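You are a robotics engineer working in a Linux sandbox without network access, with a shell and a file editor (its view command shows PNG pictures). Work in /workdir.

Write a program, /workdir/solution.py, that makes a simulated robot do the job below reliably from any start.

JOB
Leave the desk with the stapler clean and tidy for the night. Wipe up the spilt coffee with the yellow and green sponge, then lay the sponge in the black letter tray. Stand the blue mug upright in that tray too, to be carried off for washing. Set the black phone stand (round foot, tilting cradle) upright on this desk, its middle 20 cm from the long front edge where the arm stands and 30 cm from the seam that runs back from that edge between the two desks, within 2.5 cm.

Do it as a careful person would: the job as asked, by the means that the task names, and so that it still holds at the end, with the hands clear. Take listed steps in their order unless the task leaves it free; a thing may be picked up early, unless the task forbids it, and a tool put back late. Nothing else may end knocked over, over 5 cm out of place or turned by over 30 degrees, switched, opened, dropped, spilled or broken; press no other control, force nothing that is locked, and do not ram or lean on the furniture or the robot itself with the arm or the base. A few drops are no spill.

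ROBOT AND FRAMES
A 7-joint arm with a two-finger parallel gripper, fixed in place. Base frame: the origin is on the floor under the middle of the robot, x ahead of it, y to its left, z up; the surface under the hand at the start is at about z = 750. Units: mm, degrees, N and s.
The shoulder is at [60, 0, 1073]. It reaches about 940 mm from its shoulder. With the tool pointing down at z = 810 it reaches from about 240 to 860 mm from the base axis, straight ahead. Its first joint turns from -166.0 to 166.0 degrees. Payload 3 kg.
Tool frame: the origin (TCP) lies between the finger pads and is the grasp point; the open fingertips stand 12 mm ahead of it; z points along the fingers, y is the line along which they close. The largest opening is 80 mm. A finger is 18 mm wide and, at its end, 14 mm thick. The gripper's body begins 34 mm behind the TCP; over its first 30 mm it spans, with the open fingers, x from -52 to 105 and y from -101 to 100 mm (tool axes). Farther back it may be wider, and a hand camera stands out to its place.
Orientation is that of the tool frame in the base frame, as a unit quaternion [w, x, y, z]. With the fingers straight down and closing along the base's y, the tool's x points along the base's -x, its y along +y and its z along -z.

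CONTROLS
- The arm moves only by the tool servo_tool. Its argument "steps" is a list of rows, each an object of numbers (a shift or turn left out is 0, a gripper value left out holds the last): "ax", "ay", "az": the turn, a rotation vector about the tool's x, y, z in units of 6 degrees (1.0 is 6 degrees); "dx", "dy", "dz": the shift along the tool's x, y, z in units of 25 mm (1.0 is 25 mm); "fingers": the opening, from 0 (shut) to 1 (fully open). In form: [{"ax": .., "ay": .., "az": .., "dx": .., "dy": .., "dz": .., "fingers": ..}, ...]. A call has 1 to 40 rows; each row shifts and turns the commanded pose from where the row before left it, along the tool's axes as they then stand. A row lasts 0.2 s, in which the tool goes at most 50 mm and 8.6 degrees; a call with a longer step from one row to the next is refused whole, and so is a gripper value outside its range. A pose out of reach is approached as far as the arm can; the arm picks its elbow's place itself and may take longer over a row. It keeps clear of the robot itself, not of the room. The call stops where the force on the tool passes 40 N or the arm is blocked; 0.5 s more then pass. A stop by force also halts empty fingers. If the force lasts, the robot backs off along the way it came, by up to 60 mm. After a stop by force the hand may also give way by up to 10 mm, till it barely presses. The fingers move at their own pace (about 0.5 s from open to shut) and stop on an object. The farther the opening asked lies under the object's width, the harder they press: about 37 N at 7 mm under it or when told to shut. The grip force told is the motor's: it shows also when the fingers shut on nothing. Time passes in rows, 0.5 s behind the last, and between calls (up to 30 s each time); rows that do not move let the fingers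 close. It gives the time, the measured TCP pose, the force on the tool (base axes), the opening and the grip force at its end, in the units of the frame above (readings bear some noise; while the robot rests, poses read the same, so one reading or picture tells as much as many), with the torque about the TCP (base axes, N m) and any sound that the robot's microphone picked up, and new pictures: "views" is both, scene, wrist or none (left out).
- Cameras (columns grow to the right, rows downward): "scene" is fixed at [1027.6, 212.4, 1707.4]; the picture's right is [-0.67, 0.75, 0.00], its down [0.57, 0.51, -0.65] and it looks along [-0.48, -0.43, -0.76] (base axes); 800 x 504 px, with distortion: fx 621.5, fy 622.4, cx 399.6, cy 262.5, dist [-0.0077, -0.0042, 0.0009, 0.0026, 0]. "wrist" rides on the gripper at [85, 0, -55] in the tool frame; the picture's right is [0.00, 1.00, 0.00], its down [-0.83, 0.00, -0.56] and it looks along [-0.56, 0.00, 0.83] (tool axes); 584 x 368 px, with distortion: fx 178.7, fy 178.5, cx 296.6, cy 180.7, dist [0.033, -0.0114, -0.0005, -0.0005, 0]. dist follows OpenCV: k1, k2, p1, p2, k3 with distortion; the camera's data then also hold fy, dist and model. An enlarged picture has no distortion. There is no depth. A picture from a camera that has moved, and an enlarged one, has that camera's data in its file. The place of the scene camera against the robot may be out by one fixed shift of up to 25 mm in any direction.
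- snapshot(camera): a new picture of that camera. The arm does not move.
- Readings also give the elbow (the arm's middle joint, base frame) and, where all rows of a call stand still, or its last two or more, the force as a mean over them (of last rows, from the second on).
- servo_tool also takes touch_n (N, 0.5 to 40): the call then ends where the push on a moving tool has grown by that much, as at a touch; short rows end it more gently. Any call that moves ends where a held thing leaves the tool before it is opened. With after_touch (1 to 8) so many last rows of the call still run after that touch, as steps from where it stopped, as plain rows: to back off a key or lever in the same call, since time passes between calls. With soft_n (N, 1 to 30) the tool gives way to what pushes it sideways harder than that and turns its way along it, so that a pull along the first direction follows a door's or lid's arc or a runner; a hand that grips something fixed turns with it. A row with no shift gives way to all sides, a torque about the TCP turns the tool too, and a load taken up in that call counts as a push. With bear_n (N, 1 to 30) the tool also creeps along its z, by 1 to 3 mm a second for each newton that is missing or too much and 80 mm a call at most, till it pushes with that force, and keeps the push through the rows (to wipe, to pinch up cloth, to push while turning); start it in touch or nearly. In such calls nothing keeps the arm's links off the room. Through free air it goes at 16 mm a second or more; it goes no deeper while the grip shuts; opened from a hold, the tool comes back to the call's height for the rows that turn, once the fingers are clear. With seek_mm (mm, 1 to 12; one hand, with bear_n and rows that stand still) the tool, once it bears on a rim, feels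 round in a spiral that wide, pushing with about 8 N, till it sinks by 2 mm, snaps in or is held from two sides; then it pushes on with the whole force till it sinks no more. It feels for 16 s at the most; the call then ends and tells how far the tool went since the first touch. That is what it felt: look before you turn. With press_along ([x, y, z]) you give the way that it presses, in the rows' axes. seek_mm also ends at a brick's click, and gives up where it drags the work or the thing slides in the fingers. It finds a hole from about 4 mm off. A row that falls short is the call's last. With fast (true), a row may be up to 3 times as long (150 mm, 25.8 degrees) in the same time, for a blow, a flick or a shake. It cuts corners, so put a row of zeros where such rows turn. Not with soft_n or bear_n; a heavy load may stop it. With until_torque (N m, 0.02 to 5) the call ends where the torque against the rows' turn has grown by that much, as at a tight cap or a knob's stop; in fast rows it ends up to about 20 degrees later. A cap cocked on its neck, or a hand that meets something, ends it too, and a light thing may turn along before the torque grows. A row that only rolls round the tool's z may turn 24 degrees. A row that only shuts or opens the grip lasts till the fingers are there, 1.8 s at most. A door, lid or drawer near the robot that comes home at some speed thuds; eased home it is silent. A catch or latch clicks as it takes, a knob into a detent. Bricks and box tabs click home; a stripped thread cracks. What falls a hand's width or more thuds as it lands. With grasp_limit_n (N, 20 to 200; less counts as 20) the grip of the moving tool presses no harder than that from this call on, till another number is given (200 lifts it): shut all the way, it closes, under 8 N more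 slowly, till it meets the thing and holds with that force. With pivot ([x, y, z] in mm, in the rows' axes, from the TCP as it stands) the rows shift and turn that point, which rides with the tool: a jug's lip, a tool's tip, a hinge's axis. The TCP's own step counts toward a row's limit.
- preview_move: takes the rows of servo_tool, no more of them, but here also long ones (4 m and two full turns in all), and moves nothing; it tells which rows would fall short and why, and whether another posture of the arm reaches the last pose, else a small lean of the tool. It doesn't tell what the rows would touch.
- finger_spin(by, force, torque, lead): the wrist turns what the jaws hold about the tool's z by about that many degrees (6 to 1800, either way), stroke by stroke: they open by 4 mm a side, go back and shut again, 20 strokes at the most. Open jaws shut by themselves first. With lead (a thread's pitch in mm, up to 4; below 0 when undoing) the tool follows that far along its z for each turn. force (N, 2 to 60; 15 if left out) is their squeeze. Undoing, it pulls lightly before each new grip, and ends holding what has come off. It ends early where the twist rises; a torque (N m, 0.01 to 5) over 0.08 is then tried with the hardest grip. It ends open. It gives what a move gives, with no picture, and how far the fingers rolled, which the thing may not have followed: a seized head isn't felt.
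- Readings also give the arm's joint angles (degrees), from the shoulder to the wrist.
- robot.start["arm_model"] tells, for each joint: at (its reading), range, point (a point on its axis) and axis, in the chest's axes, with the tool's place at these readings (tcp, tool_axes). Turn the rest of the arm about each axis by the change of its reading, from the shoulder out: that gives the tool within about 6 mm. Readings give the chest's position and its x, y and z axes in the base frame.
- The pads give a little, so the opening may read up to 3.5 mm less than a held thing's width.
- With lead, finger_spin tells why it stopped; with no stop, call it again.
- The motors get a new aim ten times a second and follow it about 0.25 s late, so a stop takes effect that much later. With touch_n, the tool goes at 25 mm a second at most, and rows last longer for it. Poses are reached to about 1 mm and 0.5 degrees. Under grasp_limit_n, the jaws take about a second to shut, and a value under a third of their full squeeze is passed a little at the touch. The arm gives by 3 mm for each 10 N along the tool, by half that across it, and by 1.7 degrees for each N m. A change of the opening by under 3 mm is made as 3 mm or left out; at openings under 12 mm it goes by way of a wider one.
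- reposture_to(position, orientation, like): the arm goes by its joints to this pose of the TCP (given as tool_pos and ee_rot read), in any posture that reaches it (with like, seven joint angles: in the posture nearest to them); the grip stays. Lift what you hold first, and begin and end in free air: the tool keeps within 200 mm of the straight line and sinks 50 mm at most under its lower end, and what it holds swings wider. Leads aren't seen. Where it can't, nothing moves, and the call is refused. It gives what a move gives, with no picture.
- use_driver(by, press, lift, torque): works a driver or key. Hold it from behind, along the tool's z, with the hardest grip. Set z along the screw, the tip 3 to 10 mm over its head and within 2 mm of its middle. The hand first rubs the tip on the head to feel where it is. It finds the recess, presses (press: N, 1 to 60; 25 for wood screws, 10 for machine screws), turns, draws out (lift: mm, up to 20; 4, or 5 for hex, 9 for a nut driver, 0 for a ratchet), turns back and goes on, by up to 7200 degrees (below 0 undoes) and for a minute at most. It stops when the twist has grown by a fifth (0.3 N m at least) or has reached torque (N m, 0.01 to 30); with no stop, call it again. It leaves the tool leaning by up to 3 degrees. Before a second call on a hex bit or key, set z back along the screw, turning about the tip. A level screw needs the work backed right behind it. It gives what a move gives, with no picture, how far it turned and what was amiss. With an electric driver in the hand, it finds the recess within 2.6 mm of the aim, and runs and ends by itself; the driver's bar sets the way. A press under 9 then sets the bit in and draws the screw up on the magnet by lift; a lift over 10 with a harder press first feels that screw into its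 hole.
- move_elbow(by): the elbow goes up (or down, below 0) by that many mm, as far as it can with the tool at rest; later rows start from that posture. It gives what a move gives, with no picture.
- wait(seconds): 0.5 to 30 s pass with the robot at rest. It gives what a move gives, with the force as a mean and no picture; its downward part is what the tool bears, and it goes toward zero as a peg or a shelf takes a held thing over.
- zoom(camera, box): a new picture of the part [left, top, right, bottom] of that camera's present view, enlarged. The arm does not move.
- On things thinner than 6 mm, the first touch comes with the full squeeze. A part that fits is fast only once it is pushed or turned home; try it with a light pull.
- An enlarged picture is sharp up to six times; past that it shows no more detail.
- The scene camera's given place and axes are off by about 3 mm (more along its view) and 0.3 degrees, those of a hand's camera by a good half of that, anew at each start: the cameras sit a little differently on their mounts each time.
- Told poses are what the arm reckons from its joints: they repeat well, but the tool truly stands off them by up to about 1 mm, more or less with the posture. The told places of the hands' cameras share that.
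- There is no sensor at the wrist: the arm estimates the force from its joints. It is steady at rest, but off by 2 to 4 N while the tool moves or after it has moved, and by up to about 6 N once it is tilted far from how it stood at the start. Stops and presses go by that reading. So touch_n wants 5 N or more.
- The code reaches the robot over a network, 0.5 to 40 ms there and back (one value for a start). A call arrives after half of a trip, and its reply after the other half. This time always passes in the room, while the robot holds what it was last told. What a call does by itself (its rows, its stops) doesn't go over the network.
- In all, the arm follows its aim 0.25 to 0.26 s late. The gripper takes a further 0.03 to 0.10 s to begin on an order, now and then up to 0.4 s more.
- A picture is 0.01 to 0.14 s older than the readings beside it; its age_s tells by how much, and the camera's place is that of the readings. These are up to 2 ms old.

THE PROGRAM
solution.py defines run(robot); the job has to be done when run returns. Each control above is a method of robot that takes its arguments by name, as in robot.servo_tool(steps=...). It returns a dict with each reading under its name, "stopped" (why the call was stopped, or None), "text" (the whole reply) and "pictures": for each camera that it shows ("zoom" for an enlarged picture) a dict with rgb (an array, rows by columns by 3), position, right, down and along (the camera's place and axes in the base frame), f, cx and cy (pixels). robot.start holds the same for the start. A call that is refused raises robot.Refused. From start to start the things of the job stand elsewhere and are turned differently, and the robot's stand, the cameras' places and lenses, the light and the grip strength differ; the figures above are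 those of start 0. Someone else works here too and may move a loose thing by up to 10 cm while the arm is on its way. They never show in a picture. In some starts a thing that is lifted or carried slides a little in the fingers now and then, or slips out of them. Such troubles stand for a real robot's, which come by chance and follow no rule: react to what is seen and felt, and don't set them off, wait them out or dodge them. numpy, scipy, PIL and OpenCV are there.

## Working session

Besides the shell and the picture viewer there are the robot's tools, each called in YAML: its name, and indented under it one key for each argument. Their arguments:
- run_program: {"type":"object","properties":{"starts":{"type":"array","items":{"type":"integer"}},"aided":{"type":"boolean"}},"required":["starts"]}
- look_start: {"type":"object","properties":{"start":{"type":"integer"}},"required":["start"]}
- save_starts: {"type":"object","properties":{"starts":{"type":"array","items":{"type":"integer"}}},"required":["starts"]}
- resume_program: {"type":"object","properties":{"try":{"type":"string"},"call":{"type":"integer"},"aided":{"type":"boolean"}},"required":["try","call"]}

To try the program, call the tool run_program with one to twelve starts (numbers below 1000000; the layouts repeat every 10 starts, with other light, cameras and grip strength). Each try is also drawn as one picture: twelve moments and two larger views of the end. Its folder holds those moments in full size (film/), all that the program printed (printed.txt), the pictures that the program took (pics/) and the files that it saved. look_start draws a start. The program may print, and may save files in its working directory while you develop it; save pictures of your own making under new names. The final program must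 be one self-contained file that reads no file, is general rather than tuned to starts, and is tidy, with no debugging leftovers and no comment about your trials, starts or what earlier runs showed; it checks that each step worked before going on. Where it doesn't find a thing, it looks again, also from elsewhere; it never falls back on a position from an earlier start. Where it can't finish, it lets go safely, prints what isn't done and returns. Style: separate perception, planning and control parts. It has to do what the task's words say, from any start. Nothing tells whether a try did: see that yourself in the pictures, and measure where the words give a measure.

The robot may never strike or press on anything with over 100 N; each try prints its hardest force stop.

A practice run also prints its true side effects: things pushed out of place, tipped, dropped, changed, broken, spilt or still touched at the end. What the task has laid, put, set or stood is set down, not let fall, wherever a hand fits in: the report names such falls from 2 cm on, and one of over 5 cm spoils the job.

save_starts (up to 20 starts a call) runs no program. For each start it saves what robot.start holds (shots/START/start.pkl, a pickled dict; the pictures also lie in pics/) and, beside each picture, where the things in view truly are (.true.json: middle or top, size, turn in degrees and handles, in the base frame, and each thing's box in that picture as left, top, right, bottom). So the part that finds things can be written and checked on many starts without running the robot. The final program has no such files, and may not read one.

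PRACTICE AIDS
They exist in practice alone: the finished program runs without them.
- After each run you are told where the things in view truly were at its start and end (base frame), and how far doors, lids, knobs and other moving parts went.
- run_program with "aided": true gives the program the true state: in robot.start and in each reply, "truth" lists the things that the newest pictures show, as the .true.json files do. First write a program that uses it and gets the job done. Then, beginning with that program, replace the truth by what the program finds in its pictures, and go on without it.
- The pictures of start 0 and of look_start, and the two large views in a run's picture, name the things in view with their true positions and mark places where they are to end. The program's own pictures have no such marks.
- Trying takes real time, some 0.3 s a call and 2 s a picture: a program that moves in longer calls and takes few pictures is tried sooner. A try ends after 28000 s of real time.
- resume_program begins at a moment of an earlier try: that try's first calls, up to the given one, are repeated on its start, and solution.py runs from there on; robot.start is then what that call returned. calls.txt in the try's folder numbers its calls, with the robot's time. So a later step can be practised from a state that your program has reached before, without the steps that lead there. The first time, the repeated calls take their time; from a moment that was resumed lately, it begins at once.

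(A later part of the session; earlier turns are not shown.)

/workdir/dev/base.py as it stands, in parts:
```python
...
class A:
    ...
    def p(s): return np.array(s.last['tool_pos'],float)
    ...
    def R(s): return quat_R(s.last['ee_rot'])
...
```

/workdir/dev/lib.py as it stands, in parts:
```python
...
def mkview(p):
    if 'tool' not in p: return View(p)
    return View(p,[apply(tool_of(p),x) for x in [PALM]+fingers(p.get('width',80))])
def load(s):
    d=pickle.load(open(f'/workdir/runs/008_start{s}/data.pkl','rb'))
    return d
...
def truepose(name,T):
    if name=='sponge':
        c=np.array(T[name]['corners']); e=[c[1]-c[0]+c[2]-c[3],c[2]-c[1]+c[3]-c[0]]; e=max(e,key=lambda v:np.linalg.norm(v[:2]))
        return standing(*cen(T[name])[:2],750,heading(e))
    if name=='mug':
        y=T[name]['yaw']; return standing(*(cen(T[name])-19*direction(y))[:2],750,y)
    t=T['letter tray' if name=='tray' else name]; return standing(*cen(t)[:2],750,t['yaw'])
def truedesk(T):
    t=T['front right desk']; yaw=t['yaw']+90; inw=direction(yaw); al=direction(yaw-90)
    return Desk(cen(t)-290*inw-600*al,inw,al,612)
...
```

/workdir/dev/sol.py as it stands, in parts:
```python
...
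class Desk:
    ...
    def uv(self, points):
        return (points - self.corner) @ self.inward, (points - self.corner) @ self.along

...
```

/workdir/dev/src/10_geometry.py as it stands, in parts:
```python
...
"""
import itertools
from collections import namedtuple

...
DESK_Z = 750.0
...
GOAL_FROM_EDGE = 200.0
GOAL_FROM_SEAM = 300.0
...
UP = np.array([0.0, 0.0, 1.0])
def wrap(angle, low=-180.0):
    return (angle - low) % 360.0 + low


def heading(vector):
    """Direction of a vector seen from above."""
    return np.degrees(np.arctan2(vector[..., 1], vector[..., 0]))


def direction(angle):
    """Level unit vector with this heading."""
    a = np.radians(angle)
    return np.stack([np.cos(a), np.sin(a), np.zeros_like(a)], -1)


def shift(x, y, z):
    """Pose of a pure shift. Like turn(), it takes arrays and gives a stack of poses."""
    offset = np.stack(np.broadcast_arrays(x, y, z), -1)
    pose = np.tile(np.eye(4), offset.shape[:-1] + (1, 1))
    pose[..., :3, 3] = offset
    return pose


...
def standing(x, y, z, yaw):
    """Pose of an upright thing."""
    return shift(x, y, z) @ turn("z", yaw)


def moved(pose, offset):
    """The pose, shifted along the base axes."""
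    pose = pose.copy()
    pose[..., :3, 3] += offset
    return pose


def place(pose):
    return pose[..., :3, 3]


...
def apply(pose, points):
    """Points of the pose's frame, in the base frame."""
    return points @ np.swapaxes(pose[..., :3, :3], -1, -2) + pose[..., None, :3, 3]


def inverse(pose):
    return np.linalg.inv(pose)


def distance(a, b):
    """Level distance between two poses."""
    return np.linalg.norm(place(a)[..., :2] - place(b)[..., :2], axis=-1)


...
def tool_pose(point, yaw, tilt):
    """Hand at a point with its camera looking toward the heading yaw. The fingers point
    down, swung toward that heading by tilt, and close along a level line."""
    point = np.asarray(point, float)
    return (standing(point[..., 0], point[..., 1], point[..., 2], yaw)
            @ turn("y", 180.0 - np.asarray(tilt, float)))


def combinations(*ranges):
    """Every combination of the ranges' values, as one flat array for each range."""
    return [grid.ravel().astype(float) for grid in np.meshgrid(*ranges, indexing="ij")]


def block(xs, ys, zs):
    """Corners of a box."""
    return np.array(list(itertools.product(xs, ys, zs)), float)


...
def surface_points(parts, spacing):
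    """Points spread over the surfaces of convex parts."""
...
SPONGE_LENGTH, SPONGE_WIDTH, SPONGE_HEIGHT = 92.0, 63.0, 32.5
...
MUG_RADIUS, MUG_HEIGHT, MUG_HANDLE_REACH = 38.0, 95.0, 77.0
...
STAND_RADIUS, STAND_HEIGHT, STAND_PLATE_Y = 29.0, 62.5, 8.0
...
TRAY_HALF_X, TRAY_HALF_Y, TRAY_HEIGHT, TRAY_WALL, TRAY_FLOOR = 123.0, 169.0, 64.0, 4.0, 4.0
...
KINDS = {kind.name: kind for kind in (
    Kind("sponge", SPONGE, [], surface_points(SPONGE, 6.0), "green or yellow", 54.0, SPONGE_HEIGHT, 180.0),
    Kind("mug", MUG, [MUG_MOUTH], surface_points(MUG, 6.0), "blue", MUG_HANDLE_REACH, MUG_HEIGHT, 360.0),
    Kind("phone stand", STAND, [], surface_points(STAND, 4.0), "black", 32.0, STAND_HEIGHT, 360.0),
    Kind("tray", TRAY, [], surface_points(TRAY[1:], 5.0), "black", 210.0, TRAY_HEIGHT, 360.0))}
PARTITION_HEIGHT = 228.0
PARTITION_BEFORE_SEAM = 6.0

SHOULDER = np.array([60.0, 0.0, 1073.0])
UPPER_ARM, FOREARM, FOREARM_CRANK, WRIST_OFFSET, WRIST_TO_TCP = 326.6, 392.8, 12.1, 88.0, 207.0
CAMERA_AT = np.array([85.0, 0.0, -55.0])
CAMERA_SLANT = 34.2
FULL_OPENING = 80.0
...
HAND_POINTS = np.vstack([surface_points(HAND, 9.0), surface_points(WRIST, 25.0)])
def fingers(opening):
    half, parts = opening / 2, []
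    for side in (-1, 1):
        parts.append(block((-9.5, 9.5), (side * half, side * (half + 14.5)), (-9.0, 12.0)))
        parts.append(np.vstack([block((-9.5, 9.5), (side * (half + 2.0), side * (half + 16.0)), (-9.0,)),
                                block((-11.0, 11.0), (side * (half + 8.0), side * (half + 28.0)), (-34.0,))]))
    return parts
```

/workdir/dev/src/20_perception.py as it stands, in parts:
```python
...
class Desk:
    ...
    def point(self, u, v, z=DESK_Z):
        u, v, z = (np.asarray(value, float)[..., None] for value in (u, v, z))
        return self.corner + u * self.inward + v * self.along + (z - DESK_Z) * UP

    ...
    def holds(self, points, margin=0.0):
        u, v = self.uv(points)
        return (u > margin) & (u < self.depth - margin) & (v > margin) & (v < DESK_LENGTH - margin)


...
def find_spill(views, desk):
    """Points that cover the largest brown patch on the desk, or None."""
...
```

```bash
cd /workdir/dev; cat > src/30_planning.py <<'E'


# ======================================================================================
# Planning
# ======================================================================================

LEAST_CLEARANCE = 4.0
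AMPLE_CLEARANCE = 20.0
TRAVEL_CLEARANCE = 16.0
LONGEST_STRETCH = 714.0

Grip = namedtuple("Grip", "tool opening closed cost")
Load = namedtuple("Load", "kind hold")          # hold: the thing's pose in the tool frame


def azimuth(tool):
    return heading(place(tool) - SHOULDER)


def twist(tool):
    """The hand's yaw against the arm's direction, unwrapped as the last joint's range allows."""
    return wrap(heading(tool[..., :3, 1]) - 90.0 - azimuth(tool), -135.0)


def tilt_of(tool):
    return np.degrees(np.arctan2(-tool[..., 2, 0], -tool[..., 2, 2]))


def reach_margin(tool):
    """How far poses lie inside the arm's stretch and its wrist's ranges, roughly in mm."""
    axis = tool[..., :3, 2]
    wrist = place(tool) - WRIST_TO_TCP * axis - SHOULDER
    along = (wrist * axis).sum(-1)
    across = np.linalg.norm(wrist - along[..., None] * axis, axis=-1) - WRIST_OFFSET
    stretch = np.hypot(along, across)
    corner = np.arccos(np.clip((stretch ** 2 + FOREARM ** 2 - UPPER_ARM ** 2) / (2 * stretch * FOREARM), -1.0, 1.0))
    bend = np.degrees(np.arctan2(across, along) - corner) - FOREARM_CRANK
    roll = twist(tool)
    return np.minimum.reduce([LONGEST_STRETCH - stretch, stretch - 240.0, 2.0 * (bend + 27.0),
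                              2.0 * (roll + 105.0), 2.0 * (195.0 - roll)])


def body_points(opening, load=None):
    """Points over the hand and what it holds, in the tool frame."""
    points = [HAND_POINTS, surface_points(fingers(opening), 6.0)]
    return np.vstack(points + ([apply(load.hold, load.kind.points)] if load else []))


class Room:
    """The desk and what stands on it: the things of the job, and points on all the rest."""

    def __init__(self, desk):
        self.desk = desk
        self.things = {}
        self.clutter = np.empty((0, 3))

    def add_clutter(self, points):
        """Adds the raised points that belong to no thing of the job, filled in down to the desk."""
        for name, pose in self.things.items():
            points = points[cKDTree(apply(pose, KINDS[name].points)).query(points)[0] > 11.0]
        points = points[self.desk.holds(points, 10.0)]
        points = np.vstack([self.clutter] + [points - depth * UP for depth in np.arange(0.0, 100.0, 6.0)])
        points = points[points[:, 2] > DESK_Z]
        self.clutter = points[np.unique(np.round(points / 3.0), axis=0, return_index=True)[1]]

    def gauge(self, body, without=()):
        """A function that gives the clearance of a body (tool frame) at a stack of tool poses."""
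        solid = np.vstack([[SHOULDER * UP * 9.0], self.clutter] + [
            apply(pose, KINDS[name].points) for name, pose in self.things.items() if name not in without])
        tree, top = cKDTree(solid), solid[1:, 2].max(initial=DESK_Z)

        def clearance(tools):
            points = apply(tools, body)
            u, z = self.desk.uv(points)[0], points[..., 2]
            partition = np.maximum(self.desk.depth - PARTITION_BEFORE_SEAM - u, z - DESK_Z - PARTITION_HEIGHT)
            chairs = np.maximum(u + CHAIRS_FROM_EDGE, z - CHAIRS_TOP)
            gaps = np.minimum(np.minimum(partition, chairs), 2.0 * AMPLE_CLEARANCE)
            low = z < top + AMPLE_CLEARANCE
            gaps[low] = np.minimum(gaps[low], tree.query(points[low], distance_upper_bound=1.5 * AMPLE_CLEARANCE)[0])
            return gaps.min(-1)

        return clearance


def comfort(clearance, reach):
    """Worth of a pose by its margins; minus infinity where one of them is too small."""
    worth = 2.0 * np.minimum(clearance, AMPLE_CLEARANCE) + 0.5 * np.minimum(reach, 30.0)
    return np.where((clearance >= LEAST_CLEARANCE) & (reach >= 0.0), worth, -np.inf)


# ---- Paths -----------------------------------------------------------------------------

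def between(start, end, step=15.0):
    """Tool poses along a straight line, bent outward where it would come close to the robot."""
    swing = wrap(azimuth(end) - azimuth(start))
    yaw_change = swing + twist(end) - twist(start)
    tilt_change = tilt_of(end) - tilt_of(start)
    length = max(np.linalg.norm(place(end) - place(start)), 3.5 * np.hypot(yaw_change, tilt_change))
    share = np.linspace(0.0, 1.0, int(length / step) + 2)
    points = place(start) + share[:, None] * (place(end) - place(start))
    radius = np.linalg.norm((points - SHOULDER)[:, :2], axis=1)
    least = min(radius[0], radius[-1], 380.0)
    points[:, :2] = SHOULDER[:2] + (points - SHOULDER)[:, :2] * np.maximum(least / radius, 1.0)[:, None]
    return tool_pose(points, azimuth(start) + twist(start) + share * yaw_change, tilt_of(start) + share * tilt_change)


def through(poses, step=15.0):
    return np.concatenate([poses[0][None]] + [between(a, b, step)[1:] for a, b in zip(poses, poses[1:])])


def plan_route(room, start, end, body):
    """Poses from start to end that rise just enough to clear everything on the way, or None."""
    clearance = room.gauge(body)

    def backed_off(tool):
        points = apply(tool, body)
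        depth = room.desk.uv(points[points[:, 2] < DESK_Z + PARTITION_HEIGHT + 10.0])[0].max(initial=0.0)
        return moved(tool, -max(depth + 45.0 - room.desk.depth, 0.0) * room.desk.inward)

    line = through([start, backed_off(start), backed_off(end), end])
    along = np.r_[0.0, np.cumsum(np.linalg.norm(np.diff(place(line), axis=0), axis=1))]
    at_ends = np.maximum(clearance(np.array([start, end])), 0.5) - 0.5
    wanted = np.minimum.reduce([np.full(len(line), TRAVEL_CLEARANCE), at_ends[0] + 0.3 * along,
                                at_ends[1] + 0.3 * (along[-1] - along)])
    rise = np.zeros(len(line))
    blocked = clearance(line) < wanted
    while blocked.any():
        rise[blocked] += 10.0
        if rise.max() > 300.0:
            return None
        blocked[blocked] = clearance(moved(line[blocked], rise[blocked, None] * UP)) < wanted[blocked]
    steps_apart = np.abs(np.arange(len(line))[:, None] - np.arange(len(line)))
    rise = (rise - 20.0 * np.maximum(steps_apart - 1, 0)).max(1)
    return np.concatenate([start[None], moved(line, rise[:, None] * UP), end[None]])


def plan_viewpoint(room, target, height, body, side=0.0, back=0.0, aim=10.0):
    """A tool pose from which the hand's camera looks at the target from this height, as nearly
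    from above as can be but for the offsets side and back; aim turns the camera past it."""
    facing = heading(target - SHOULDER)
    further, swing = combinations(np.arange(0.0, 420.0, 15.0), (0.0, -25.0, 25.0))
    camera = target + height * UP - (back + further)[:, None] * direction(facing) + side * direction(facing + 90.0)
    ahead = ((target - camera) * direction(facing + swing)).sum(1)
    tilt = np.clip(np.degrees(np.arctan2(ahead, height)) - CAMERA_SLANT + aim, -20.0, 15.0)
    tools = tool_pose(camera, facing + swing, tilt) @ shift(*-CAMERA_AT)
    usable = (room.gauge(body)(tools) > TRAVEL_CLEARANCE) & (reach_margin(tools) > 8.0)
    if not usable.any():
        return None
    return tools[usable][np.argmin((further + np.abs(swing))[usable])]


# ---- Grasps ----------------------------------------------------------------------------

def sponge_grips():
    """Across its width, squeezed only as far as it needs."""
    return [Grip(tool_pose((0.0, 0.0, 22.0), yaw, tilt), FULL_OPENING, 36.0, 0.4 * abs(tilt))
            for yaw in (0.0, 180.0) for tilt in (0.0, -8.0, 8.0, -16.0, 16.0, -24.0, 24.0)]


def mug_grips():
    """By the wall, one finger inside, away from the handle."""
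    return [Grip(tool_pose((MUG_RADIUS - 2.5) * direction(angle) + (MUG_HEIGHT - 16.0) * UP, angle + side, tilt),
                 36.0, 0.0, 0.3 * abs(tilt) + 3.0 * abs(np.sin(np.radians(angle))))
            for angle in np.arange(60.0, 301.0, 15.0) for side in (-90.0, 90.0)
            for tilt in (0.0, -10.0, 10.0, -18.0, 18.0, -25.0, 25.0, 32.0)]


def stand_grips():
    """By the faces of the cradle's plate, or by its edges."""
    tilts = (0.0, -15.0, 15.0, 22.0, 28.0, 33.0, 38.0, 43.0)
    faces = [Grip(tool_pose((0.0, STAND_PLATE_Y, z), yaw, tilt), opening, 0.0, 0.1 * abs(tilt) + 0.5 * (z - 53.0))
             for yaw in (0.0, 180.0) for tilt in tilts for z in (53.0, 57.0) for opening in (36.0,)]
    edges = [Grip(tool_pose((0.0, STAND_PLATE_Y + 2.0, z), yaw, tilt), FULL_OPENING, 0.0, 4.0 + 0.1 * abs(tilt))
             for yaw in (90.0, 270.0) for tilt in tilts for z in (51.0,)]
    return faces + edges


def stand_turning_grips():
    """Pinches askew of the cradle's plate. Closing the fingers turns the stand square to them."""
    return [Grip(tool_pose((0.0, STAND_PLATE_Y * np.cos(np.radians(skew)), z), yaw + skew, tilt),
                 36.0 + 44.0 * abs(np.sin(np.radians(skew))), 0.0, 0.1 * abs(tilt) + 0.2 * abs(skew) + 0.5 * (z - 53.0))
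            for yaw in (0.0, 180.0) for skew in np.r_[-56.0:-7.0:6.0, 8.0:57.0:6.0]
            for tilt in (0.0, 15.0, 22.0, 28.0, 33.0, 38.0, 43.0) for z in (53.0, 57.0)]


GRIPS = {"sponge": sponge_grips(), "mug": mug_grips(), "phone stand": stand_grips()}


def hover_over(kind, pose, tool):
    """The tool raised till its fingertips are well above the thing."""
    top = apply(pose, kind.points)[:, 2].max()
    return moved(tool, (top + 45.0 - place(tool)[..., 2:]) * UP)


def rank_grips(room, kind, grips):
    """(worth, grip) for the grips that the hand has room and reach for, best first."""
    pose, own = room.things[kind.name], cKDTree(kind.points)
    gauges = {opening: room.gauge(body_points(opening), [kind.name]) for opening in {grip.opening for grip in grips}}
    ranked = []
    for grip in grips:
        tool = pose @ grip.tool
        reach = min(reach_margin(tool), reach_margin(hover_over(kind, pose, tool)))
        if reach >= 0.0 and own.query(apply(grip.tool, HAND_POINTS), distance_upper_bound=9.0)[0].min() > LEAST_CLEARANCE:
            ranked.append((float(comfort(gauges[grip.opening](tool), reach)) - grip.cost, grip))
    return sorted((entry for entry in ranked if entry[0] > -np.inf), key=lambda entry: -entry[0])


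# ---- Places ----------------------------------------------------------------------------

def tray_gap(tray, points):
    """Distance of points inside the tray from its nearest wall."""
    local = np.abs(apply(inverse(tray), points))
    return np.minimum(TRAY_HALF_X - local[..., 0], TRAY_HALF_Y - local[..., 1]) - TRAY_WALL


def tray_places(room, kind):
    """Poses for a thing on the tray's floor, and what speaks against each. The sponge leaves
    the mug a place within reach."""
    tray = room.things["tray"]
    x, y, yaw = combinations(np.arange(-72.0, 73.0, 12.0), np.arange(-120.0, 121.0, 15.0), np.arange(0.0, 360.0, 15.0))
    poses = tray @ standing(x, y, TRAY_FLOOR, yaw)
    corners = np.vstack(kind.parts)
    outline = apply(poses, corners[ConvexHull(corners[:, :2]).vertices])
    gap = tray_gap(tray, outline).min(-1)
    cost = 0.5 * np.maximum(25.0 - gap, 0.0)
    if kind.name == "sponge":
        free = place(poses[(yaw == 0.0) & (tray_gap(tray, place(poses)) > MUG_RADIUS + 18.0)])
        left_over = np.linalg.norm(outline[:, :, None] - free, axis=-1).min(1) > MUG_RADIUS + 25.0
        nearest = np.where(left_over, np.linalg.norm((free - SHOULDER)[:, :2], axis=1), 2000.0).min(1)
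        cost += 0.4 * np.maximum(nearest - 800.0, 0.0)
    usable = (gap > 12.0) & room.desk.holds(place(poses), 50.0)
    return poses[usable], cost[usable]


def goal_places(room):
    """Poses for the phone stand at its goal; it may face any way."""
    yaws = np.arange(0.0, 360.0, 10.0)
    return standing(*room.desk.point(GOAL_FROM_EDGE, GOAL_FROM_SEAM), yaws), np.zeros(len(yaws))


def rank_places(room, load, opening, places, start, count=60):
    """(worth, tool pose) for setting the load down at the places, best first."""
    poses, cost = places
    tools = poses @ inverse(load.hold)
    reach = np.minimum(reach_margin(tools), reach_margin(moved(tools, 90.0 * UP)))
    cost = cost + 0.03 * np.abs(twist(tools) - twist(start)) + 0.01 * distance(tools, start)
    order = np.argsort(cost - comfort(AMPLE_CLEARANCE, reach))[:(reach >= 0.0).sum()]
    clearance = room.gauge(body_points(opening, load), [load.kind.name])
    ranked = []
    for batch in (order[i:i + count] for i in range(0, min(len(order), 8 * count), count)):
        gaps = clearance(tools[batch])
        ranked += [entry for entry in zip(comfort(gaps, reach[batch]) - cost[batch], tools[batch]) if entry[0] > -np.inf]
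        if gaps.max() > 12.0:
            break
    ranked.sort(key=lambda entry: -entry[0])
    return [(worth, tool) for worth, tool in ranked[:count]
            if reach_margin(between(moved(start, 60.0 * UP), moved(tool, 60.0 * UP), 40.0)).min() > -5.0]


def plan_transfers(room, kind, places):
    """(worth, grip, tool pose at the place) for taking a thing to one of the places, best first."""
    plans = []
    for worth, grip in rank_grips(room, kind, GRIPS[kind.name]):
        if len(plans) >= 10 and max(plan[0] for plan in plans) > worth + 45.0:
            break
        start = room.things[kind.name] @ grip.tool
        for place_worth, tool in rank_places(room, Load(kind, inverse(grip.tool)), grip.opening, places, start, 24)[:1]:
            plans.append((worth + place_worth, grip, tool))
    return sorted(plans, key=lambda plan: -plan[0])


# ---- Wiping ----------------------------------------------------------------------------

def plan_wipes(room, load, opening, spill):
    """Tool poses at the turns of one round of strokes over the spill, for each way that the
    sponge can be turned; best first."""
    clearance = room.gauge(body_points(opening, load), ["sponge"])
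    plans = []
    for yaw, overrun in zip(*combinations(np.arange(0.0, 360.0, 15.0), (25.0, 10.0, -10.0))):
        frame = standing(*spill.mean(0), yaw)
        local = apply(inverse(frame), spill)
        low, high = local.min(0), local.max(0)
        inset = min(16.0, (high[1] - low[1]) / 2)
        lanes = np.linspace(low[1] + inset, high[1] - inset, int((high[1] - low[1] - 2 * inset) / 22.0) + 2)
        ends = (low[0] - overrun, high[0] + overrun, low[0] - overrun)
        x, y = np.array([(end, lane) for lane in lanes for end in ends]).T
        tools = frame @ shift(x, y, 0.0) @ inverse(load.hold)
        worth = comfort(clearance(through(tools, 30.0)).min(), reach_margin(tools).min())
        if worth > -np.inf and room.desk.holds(place(tools), 20.0).all():
            plans.append((worth + 0.3 * overrun - 0.02 * abs(twist(tools[0]) - 45.0) - len(lanes), tools))
    return [tools for _, tools in sorted(plans, key=lambda plan: -plan[0])]
E
sed -i 's/^PARTITION_BEFORE_SEAM = 6.0/PARTITION_BEFORE_SEAM = 6.0\nCHAIRS_FROM_EDGE, CHAIRS_TOP = 90.0, 900.0/' src/10_geometry.py
cat > t6.py <<'E'
from lib import *
rng=np.random.default_rng(0)
def clutter(D):
    # stapler + ball head + clamp as boxes
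    S=standing(*D.point(486,324),D.yaw-80)
    st=apply(S,surface_points([np.vstack([block((-58,58),(-16,16),(0,8)),block((-61,),(-14,14),(27,)),block((-20,),(-14,14),(48,)),block((10,51),(-14,14),(55,))])],4))
    bh=surface_points([D.point(*block((525,600),(260,335),(750,785)).T)],4); cl=surface_points([D.point(*block((585,606),(262,298),(750,803)).T)],4)
    return np.vstack([st,bh,cl])
if __name__=='__main__':
  for s in range(20,30):
    d=load(s); T=d['truth']; D=truedesk(T); R=Room(D); R.clutter=clutter(D)
    R.things={n:truepose(n,T) for n in KINDS}
    V=[mkview(p) for p in d['shots'] if p['tag']=='survey']; spill=find_spill(V,D)
    out=f'{s} spill {len(spill)*4} '
    for n in ('sponge','mug','phone stand'):
        t0=time.time(); K=KINDS[n]
        pl=plan_transfers(R,K,goal_places(R) if n=='phone stand' else tray_places(R,K))
        if not pl:
            g=rank_grips(R,K,stand_turning_grips()) if n=='phone stand' else []
            out+=f'\n   {n} NONE turning {len(g)} '+(f'{g[0][0]:.0f} skew {wrap(heading(g[0][1].tool[:3,1])-90):.0f} tilt {tilt_of(g[0][1].tool):.0f}' if g else '')+f' t {time.time()-t0:.1f}'; continue
        w,g,t=pl[0]; pk=R.things[n]@g.tool; L=Load(K,inverse(g.tool))
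        out+=f'\n   {n} n={len(pl)} w {w:.0f} tilt {tilt_of(pk):.0f} op {g.opening:.0f} twist {twist(pk):.0f}->{twist(t):.0f} clr {R.gauge(body_points(g.opening),[n])(pk):.0f},{R.gauge(body_points(g.opening,L),[n])(t):.0f} reach {reach_margin(pk):.0f},{reach_margin(t):.0f} t {time.time()-t0:.1f}'
        if n=='sponge':
            t0=time.time(); wp=plan_wipes(R,L,40,spill); out+=f' wipes {len(wp)} {len(wp[0])} clr {R.gauge(body_points(40,L),[n])(wp[0]).min():.0f} t {time.time()-t0:.1f}'
        R.things[n]=t@L.hold
    print(out)
E
python t6.py
```

```text
20 spill 3432 
   sponge n=7 w 86 tilt -24 op 80 twist 49->150 clr 40,20 reach 144,14 t 3.4 wipes 54 9 clr 40 t 3.6
   mug n=10 w 101 tilt 0 op 36 twist 87->80 clr 40,21 reach 28,37 t 1.4
   phone stand n=7 w 76 tilt 22 op 36 twist 14->34 clr 7,40 reach 45,35 t 0.6
21 spill 3892 
   sponge n=10 w 98 tilt 16 op 80 twist 83->28 clr 40,23 reach 79,39 t 7.9 wipes 47 9 clr 40 t 3.2
   mug n=8 w 71 tilt 32 op 36 twist 18->14 clr 40,9 reach 38,33 t 5.0
   phone stand NONE turning 41 35 skew -26 tilt 38 t 0.2
22 spill 3888 
   sponge n=10 w 104 tilt 0 op 80 twist -52->-41 clr 40,18 reach 75,110 t 2.8 wipes 26 9 clr 25 t 2.6
   mug n=10 w 103 tilt 0 op 36 twist 45->50 clr 40,21 reach 29,127 t 0.9
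   phone stand n=10 w 93 tilt 28 op 36 twist 0->-56 clr 15,40 reach 73,45 t 0.5
23 spill 3820 
   sponge n=10 w 105 tilt 0 op 80 twist 2->-18 clr 40,19 reach 98,30 t 3.8 wipes 57 9 clr 40 t 7.0
   mug n=5 w 86 tilt 32 op 36 twist 1->7 clr 31,21 reach 13,36 t 0.3
   phone stand NONE turning 45 42 skew 148 tilt 38 t 0.2
24 spill 3804 
   sponge n=6 w 67 tilt 24 op 80 twist 47->-36 clr 40,13 reach 28,19 t 3.9 wipes 37 9 clr 26 t 3.4
   mug n=10 w 103 tilt 0 op 36 twist 177->90 clr 40,20 reach 36,35 t 0.8
   phone stand n=2 w 70 tilt 43 op 36 twist 42->74 clr 4,40 reach 68,59 t 0.2
25 spill 3628 
   sponge n=12 w 80 tilt -24 op 80 twist 132->171 clr 37,18 reach 50,12 t 4.3 wipes 49 9 clr 40 t 4.5
   mug n=15 w 84 tilt 25 op 36 twist 3->58 clr 40,15 reach 30,37 t 3.4
   phone stand NONE turning 0  t 0.2
26 spill 3624 
   sponge n=10 w 98 tilt 8 op 80 twist -24->22 clr 40,19 reach 95,30 t 7.2 wipes 55 9 clr 40 t 7.1
   mug n=26 w 90 tilt -18 op 36 twist 124->122 clr 40,16 reach 29,98 t 6.6
   phone stand NONE turning 0  t 0.1
27 spill 3768 
   sponge n=14 w 88 tilt -24 op 80 twist 152->175 clr 40,29 reach 40,28 t 3.0 wipes 20 9 clr 29 t 4.9
   mug n=34 w 101 tilt 18 op 36 twist 51->45 clr 40,27 reach 93,46 t 6.0
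   phone stand NONE turning 5 11 skew 56 tilt 33 t 0.2
28 spill 3904 
   sponge n=10 w 107 tilt 0 op 80 twist 143->143 clr 40,28 reach 68,103 t 2.5 wipes 54 9 clr 25 t 5.1
   mug n=10 w 106 tilt 0 op 36 twist 160->155 clr 31,27 reach 52,35 t 0.8
   phone stand NONE turning 40 25 skew -32 tilt 38 t 0.4
29 spill 3888 
   sponge n=6 w 56 tilt 24 op 80 twist 96->16 clr 34,13 reach 100,14 t 2.7 wipes 18 12 clr 22 t 2.9
   mug n=63 w 95 tilt -18 op 36 twist 152->147 clr 40,18 reach 85,30 t 4.0
   phone stand NONE turning 5 11 skew 56 tilt 33 t 0.4
```

```bash
cd /workdir/dev; python - <<'E'
p='src/30_planning.py'; s=open(p).read()
s=s.replace('''Grip = namedtuple("Grip", "tool opening closed cost")
Load = namedtuple("Load", "kind hold")          # hold: the thing's pose in the tool frame
''','''# tool: the hand's pose in the thing's frame. hold: the thing's pose in the tool frame, once
# gripped. closed: the opening to ask for. width: what the opening should then read.
Grip = namedtuple("Grip", "tool hold opening closed width cost")
Load = namedtuple("Load", "kind hold")
''')
s=s.replace('''def body_points(opening, load=None):
    """Points over the hand and what it holds, in the tool frame."""
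    points = [HAND_POINTS, surface_points(fingers(opening), 6.0)]
    return np.vstack(points + ([apply(load.hold, load.kind.points)] if load else []))
''','''@functools.lru_cache(maxsize=None)
def finger_points(opening):
    return surface_points(fingers(opening), 6.0)


def body_points(opening, load=None):
    """Points over the hand and what it holds, in the tool frame."""
    held = [apply(load.hold, load.kind.points)] if load else []
    return np.vstack([HAND_POINTS, finger_points(round(opening))] + held)
''')
a=s.index('def sponge_grips'); b=s.index('# ---- Places')
s=s[:a]+'''def sponge_grips():
    """Across its width, squeezed only as far as it needs."""
    for yaw, tilt in itertools.product((0.0, 180.0), (0.0, -8.0, 8.0, -16.0, 16.0, -24.0, 24.0)):
        tool = tool_pose((0.0, 0.0, 22.0 + 0.1 * abs(tilt)), yaw, tilt)
        yield Grip(tool, inverse(tool), FULL_OPENING, 36.0, 38.0, 0.4 * abs(tilt))


def mug_grips():
    """By the wall, one finger inside, away from the handle."""
    for angle, side, tilt in itertools.product(np.arange(60.0, 301.0, 15.0), (-90.0, 90.0),
                                               (0.0, -10.0, 10.0, -18.0, 18.0, -25.0, 25.0, 32.0)):
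        tool = tool_pose((MUG_RADIUS - 2.0) * direction(angle) + (MUG_HEIGHT - 16.0) * UP, angle + side, tilt)
        yield Grip(tool, inverse(tool), 36.0, 0.0, 6.0, 0.3 * abs(tilt) + 3.0 * abs(np.sin(np.radians(angle))))


def stand_grips():
    """By the cradle's plate. Fingers that close askew of its faces turn it square to them;
    fingers that close nearly along it take it by its edges."""
    for yaw, tilt, z, short in itertools.product(np.arange(0.0, 360.0, 4.0), (0, 12, 18, 22, 26, 30, 35, 40, 45),
                                                 (53.0, 57.0, 61.0), (0.0, 6.0)):
        skew = abs(wrap(2.0 * yaw) / 2.0)
        cost = 0.1 * tilt + 0.8 * (z - 53.0) + 0.4 * short
        tool = tool_pose(np.array([0.0, STAND_PLATE_Y, z]) - short * direction(yaw), yaw, tilt)
        if skew <= 56.0:
            square = 180.0 * round(yaw / 180.0)
            held = tool_pose(np.array([0.0, STAND_PLATE_Y, z]) - short * direction(square), square, tilt)
            yield Grip(tool, inverse(held), 36.0 + 12.0 * (skew // 16.0), 0.0, 9.0, cost + 0.18 * skew)
        elif skew >= 68.0:
            tool = moved(tool, (0.0, 3.0, 0.0))
            yield Grip(tool, inverse(tool), 74.0, 0.0, 51.0, cost + 5.0 + 0.4 * (90.0 - skew) + 0.6 * short)


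@functools.lru_cache(maxsize=None)
def grips_of(name):
    return list({"sponge": sponge_grips, "mug": mug_grips, "phone stand": stand_grips}[name]())


def hover_over(kind, pose, tool):
    """The tool raised till its fingertips are well above the thing."""
    top = apply(pose, kind.points)[:, 2].max()
    return moved(tool, (top + 45.0 - place(tool)[..., 2:]) * UP)


def rank_grips(room, kind):
    """(worth, grip) for the grips that the hand has room and reach for, best first."""
    pose, grips, own = room.things[kind.name], grips_of(kind.name), cKDTree(kind.points)
    tools = pose @ np.array([grip.tool for grip in grips])
    reach = np.minimum(reach_margin(tools), reach_margin(hover_over(kind, pose, tools)))
    gauges = {opening: room.gauge(body_points(opening), [kind.name]) for opening in {grip.opening for grip in grips}}
    ranked = [(float(comfort(gauges[grip.opening](tool), margin)) - grip.cost, grip)
              for grip, tool, margin in zip(grips, tools, reach) if margin >= 0.0]
    for worth, grip in sorted(ranked, key=lambda entry: -entry[0]):
        if worth > -np.inf and own.query(apply(grip.tool, HAND_POINTS))[0].min() > LEAST_CLEARANCE:
            yield worth, grip


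'''+s[b:]
s=s.replace('''        left_over = np.linalg.norm(outline[:, :, None] - free, axis=-1).min(1) > MUG_RADIUS + 25.0
''','''        beyond = np.abs(apply(inverse(poses), free)[..., :2]) - (SPONGE_LENGTH / 2, SPONGE_WIDTH / 2)
        left_over = np.linalg.norm(np.maximum(beyond, 0.0), axis=-1) > MUG_RADIUS + 25.0
''')
s=s.replace("rank_grips(room, kind, GRIPS[kind.name])","rank_grips(room, kind)").replace("Load(kind, inverse(grip.tool))","Load(kind, grip.hold)")
s=s.replace('''        if len(plans) >= 10 and max(plan[0] for plan in plans) > worth + 45.0:''','''        if len(plans) >= 16 or (len(plans) >= 5 and max(plan[0] for plan in plans) > worth + 45.0):''')
open(p,'w').write(s)
p='src/10_geometry.py'; s=open(p).read(); s=s.replace("import itertools\n","import functools\nimport itertools\n"); open(p,'w').write(s)
E
cat > t7.py <<'E'
from t6 import *
K=KINDS['phone stand']
def show(R,D):
    t0=time.time(); g=next(rank_grips(R,K),None); P=R.things[K.name]
    if g is None: return 'NONE'
    w,g=g; pk=P@g.tool; yaw=heading(g.tool[:3,1])-90
    return f'w {w:.0f} skew {abs(wrap(2*yaw)/2):.0f} deskyaw {wrap(heading(pk[:3,1])-90-D.yaw):.0f} tilt {tilt_of(pk):.0f} z {g.tool[2,3]:.0f} op {g.opening:.0f} clr {R.gauge(body_points(g.opening),[K.name])(pk):.1f} reach {reach_margin(pk):.0f} t {time.time()-t0:.1f}'
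Ds=[]
for s in range(20,30):
    T=load(s)['truth']; D=truedesk(T); R=Room(D); R.clutter=clutter(D); R.things={n:truepose(n,T) for n in ['phone stand']}; Ds.append(D)
    print(s,np.round(D.uv(place(R.things[K.name]))),np.round(D.uv(SHOULDER)),show(R,D))
for i in range(30):
    D=Ds[rng.integers(10)]; R=Room(D); R.clutter=clutter(D); u,v=rng.uniform(554,578),rng.uniform(360,409); yaw=rng.uniform(0,360)
    R.things={K.name:standing(*D.point(u,v),D.yaw+yaw)}
    print('%.0f %.0f %.0f r %.0f'%(u,v,yaw,distance(R.things[K.name],shift(*SHOULDER))),show(R,D))
E
python t7.py
```

```text
20 [561. 357.] [-240.  200.] w 29 skew 0 deskyaw 2 tilt 22 z 61 op 36 clr 11.3 reach 45 t 0.9
21 [563. 409.] [-300.  210.] w 36 skew 28 deskyaw -1 tilt 40 z 53 op 48 clr 19.4 reach 12 t 0.1
22 [559. 401.] [-190.  200.] w 50 skew 12 deskyaw -2 tilt 30 z 53 op 36 clr 21.0 reach 70 t 0.7
23 [568. 400.] [-250.  210.] w 44 skew 28 deskyaw 5 tilt 35 z 53 op 48 clr 20.3 reach 44 t 0.3
24 [564. 364.] [-140.  150.] w 28 skew 8 deskyaw 17 tilt 30 z 61 op 36 clr 13.2 reach 78 t 1.0
25 [578. 371.] [-250.  110.] w 21 skew 88 deskyaw -2 tilt 35 z 61 op 74 clr 10.9 reach 29 t 0.3
26 [565. 360.] [-300.  210.] w 0 skew 84 deskyaw 9 tilt 35 z 61 op 74 clr 10.7 reach 4 t 0.1
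27 [554. 391.] [-250.  160.] w 25 skew 88 deskyaw 11 tilt 30 z 61 op 74 clr 13.2 reach 27 t 0.3
28 [568. 389.] [-140.  150.] w 30 skew 28 deskyaw 25 tilt 45 z 61 op 48 clr 16.6 reach 68 t 0.9
29 [554. 391.] [-140.  150.] w 24 skew 88 deskyaw 11 tilt 30 z 61 op 74 clr 12.0 reach 75 t 0.9
560 362 6 r 732 w 30 skew 0 deskyaw 6 tilt 22 z 61 op 36 clr 11.6 reach 86 t 1.0
574 405 218 r 895 w 20 skew 36 deskyaw 2 tilt 45 z 53 op 60 clr 16.5 reach 1 t 0.0
567 406 294 r 752 w 24 skew 72 deskyaw 6 tilt 35 z 53 op 74 clr 15.1 reach 60 t 0.7
554 402 12 r 840 w 52 skew 4 deskyaw 8 tilt 26 z 53 op 36 clr 23.6 reach 31 t 0.4
558 402 195 r 844 w 49 skew 12 deskyaw 3 tilt 35 z 53 op 36 clr 20.9 reach 35 t 0.3
561 381 10 r 841 w 35 skew 0 deskyaw 10 tilt 26 z 61 op 36 clr 14.3 reach 30 t 0.4
570 392 222 r 832 w 37 skew 36 deskyaw 6 tilt 40 z 53 op 60 clr 17.4 reach 56 t 0.3
563 409 353 r 886 w 38 skew 4 deskyaw -3 tilt 35 z 53 op 36 clr 20.9 reach 8 t 0.1
570 394 140 r 840 w 44 skew 32 deskyaw -8 tilt 30 z 53 op 60 clr 19.9 reach 49 t 0.3
557 395 189 r 877 w 39 skew 12 deskyaw -3 tilt 40 z 53 op 36 clr 19.4 reach 13 t 0.1
566 404 336 r 838 w 44 skew 24 deskyaw 0 tilt 30 z 53 op 48 clr 19.5 reach 44 t 0.3
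563 388 116 r 832 w 32 skew 44 deskyaw -20 tilt 30 z 53 op 60 clr 14.1 reach 54 t 0.4
562 379 320 r 841 w 22 skew 32 deskyaw -8 tilt 30 z 61 op 60 clr 11.1 reach 37 t 0.4
559 391 30 r 857 w 42 skew 12 deskyaw 18 tilt 40 z 61 op 36 clr 19.9 reach 29 t 0.3
573 372 316 r 839 w 15 skew 44 deskyaw -0 tilt 30 z 61 op 60 clr 9.8 reach 43 t 0.4
555 376 54 r 731 w 26 skew 28 deskyaw 26 tilt 22 z 61 op 48 clr 13.4 reach 101 t 1.0
573 371 19 r 747 w 26 skew 4 deskyaw 15 tilt 35 z 61 op 36 clr 11.0 reach 65 t 1.0
564 370 33 r 737 w 25 skew 16 deskyaw 17 tilt 22 z 61 op 48 clr 11.0 reach 94 t 1.0
561 393 72 r 880 w 22 skew 88 deskyaw -16 tilt 45 z 61 op 74 clr 12.2 reach 30 t 0.1
577 378 38 r 869 w 19 skew 24 deskyaw 14 tilt 45 z 61 op 48 clr 10.9 reach 32 t 0.2
576 382 344 r 870 w 15 skew 12 deskyaw -4 tilt 35 z 53 op 36 clr 6.0 reach 23 t 0.2
566 381 223 r 883 w 21 skew 28 deskyaw 15 tilt 40 z 53 op 48 clr 15.7 reach 3 t 0.1
577 383 273 r 845 w 6 skew 88 deskyaw 5 tilt 35 z 57 op 74 clr 4.9 reach 36 t 0.3
566 386 283 r 744 w 16 skew 84 deskyaw 7 tilt 35 z 57 op 74 clr 7.4 reach 60 t 0.9
572 395 336 r 835 w 33 skew 28 deskyaw 4 tilt 35 z 61 op 48 clr 17.5 reach 56 t 0.4
557 396 334 r 739 w 48 skew 12 deskyaw -14 tilt 26 z 53 op 36 clr 20.0 reach 68 t 0.9
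554 402 353 r 876 w 43 skew 0 deskyaw -7 tilt 35 z 53 op 36 clr 20.0 reach 13 t 0.2
577 367 350 r 749 w 20 skew 12 deskyaw 2 tilt 30 z 61 op 36 clr 9.5 reach 65 t 1.0
574 384 84 r 842 w 22 skew 88 deskyaw -8 tilt 26 z 61 op 74 clr 11.1 reach 43 t 0.4
573 405 96 r 758 w 46 skew 88 deskyaw 4 tilt 35 z 53 op 74 clr 20.2 reach 57 t 0.7
```

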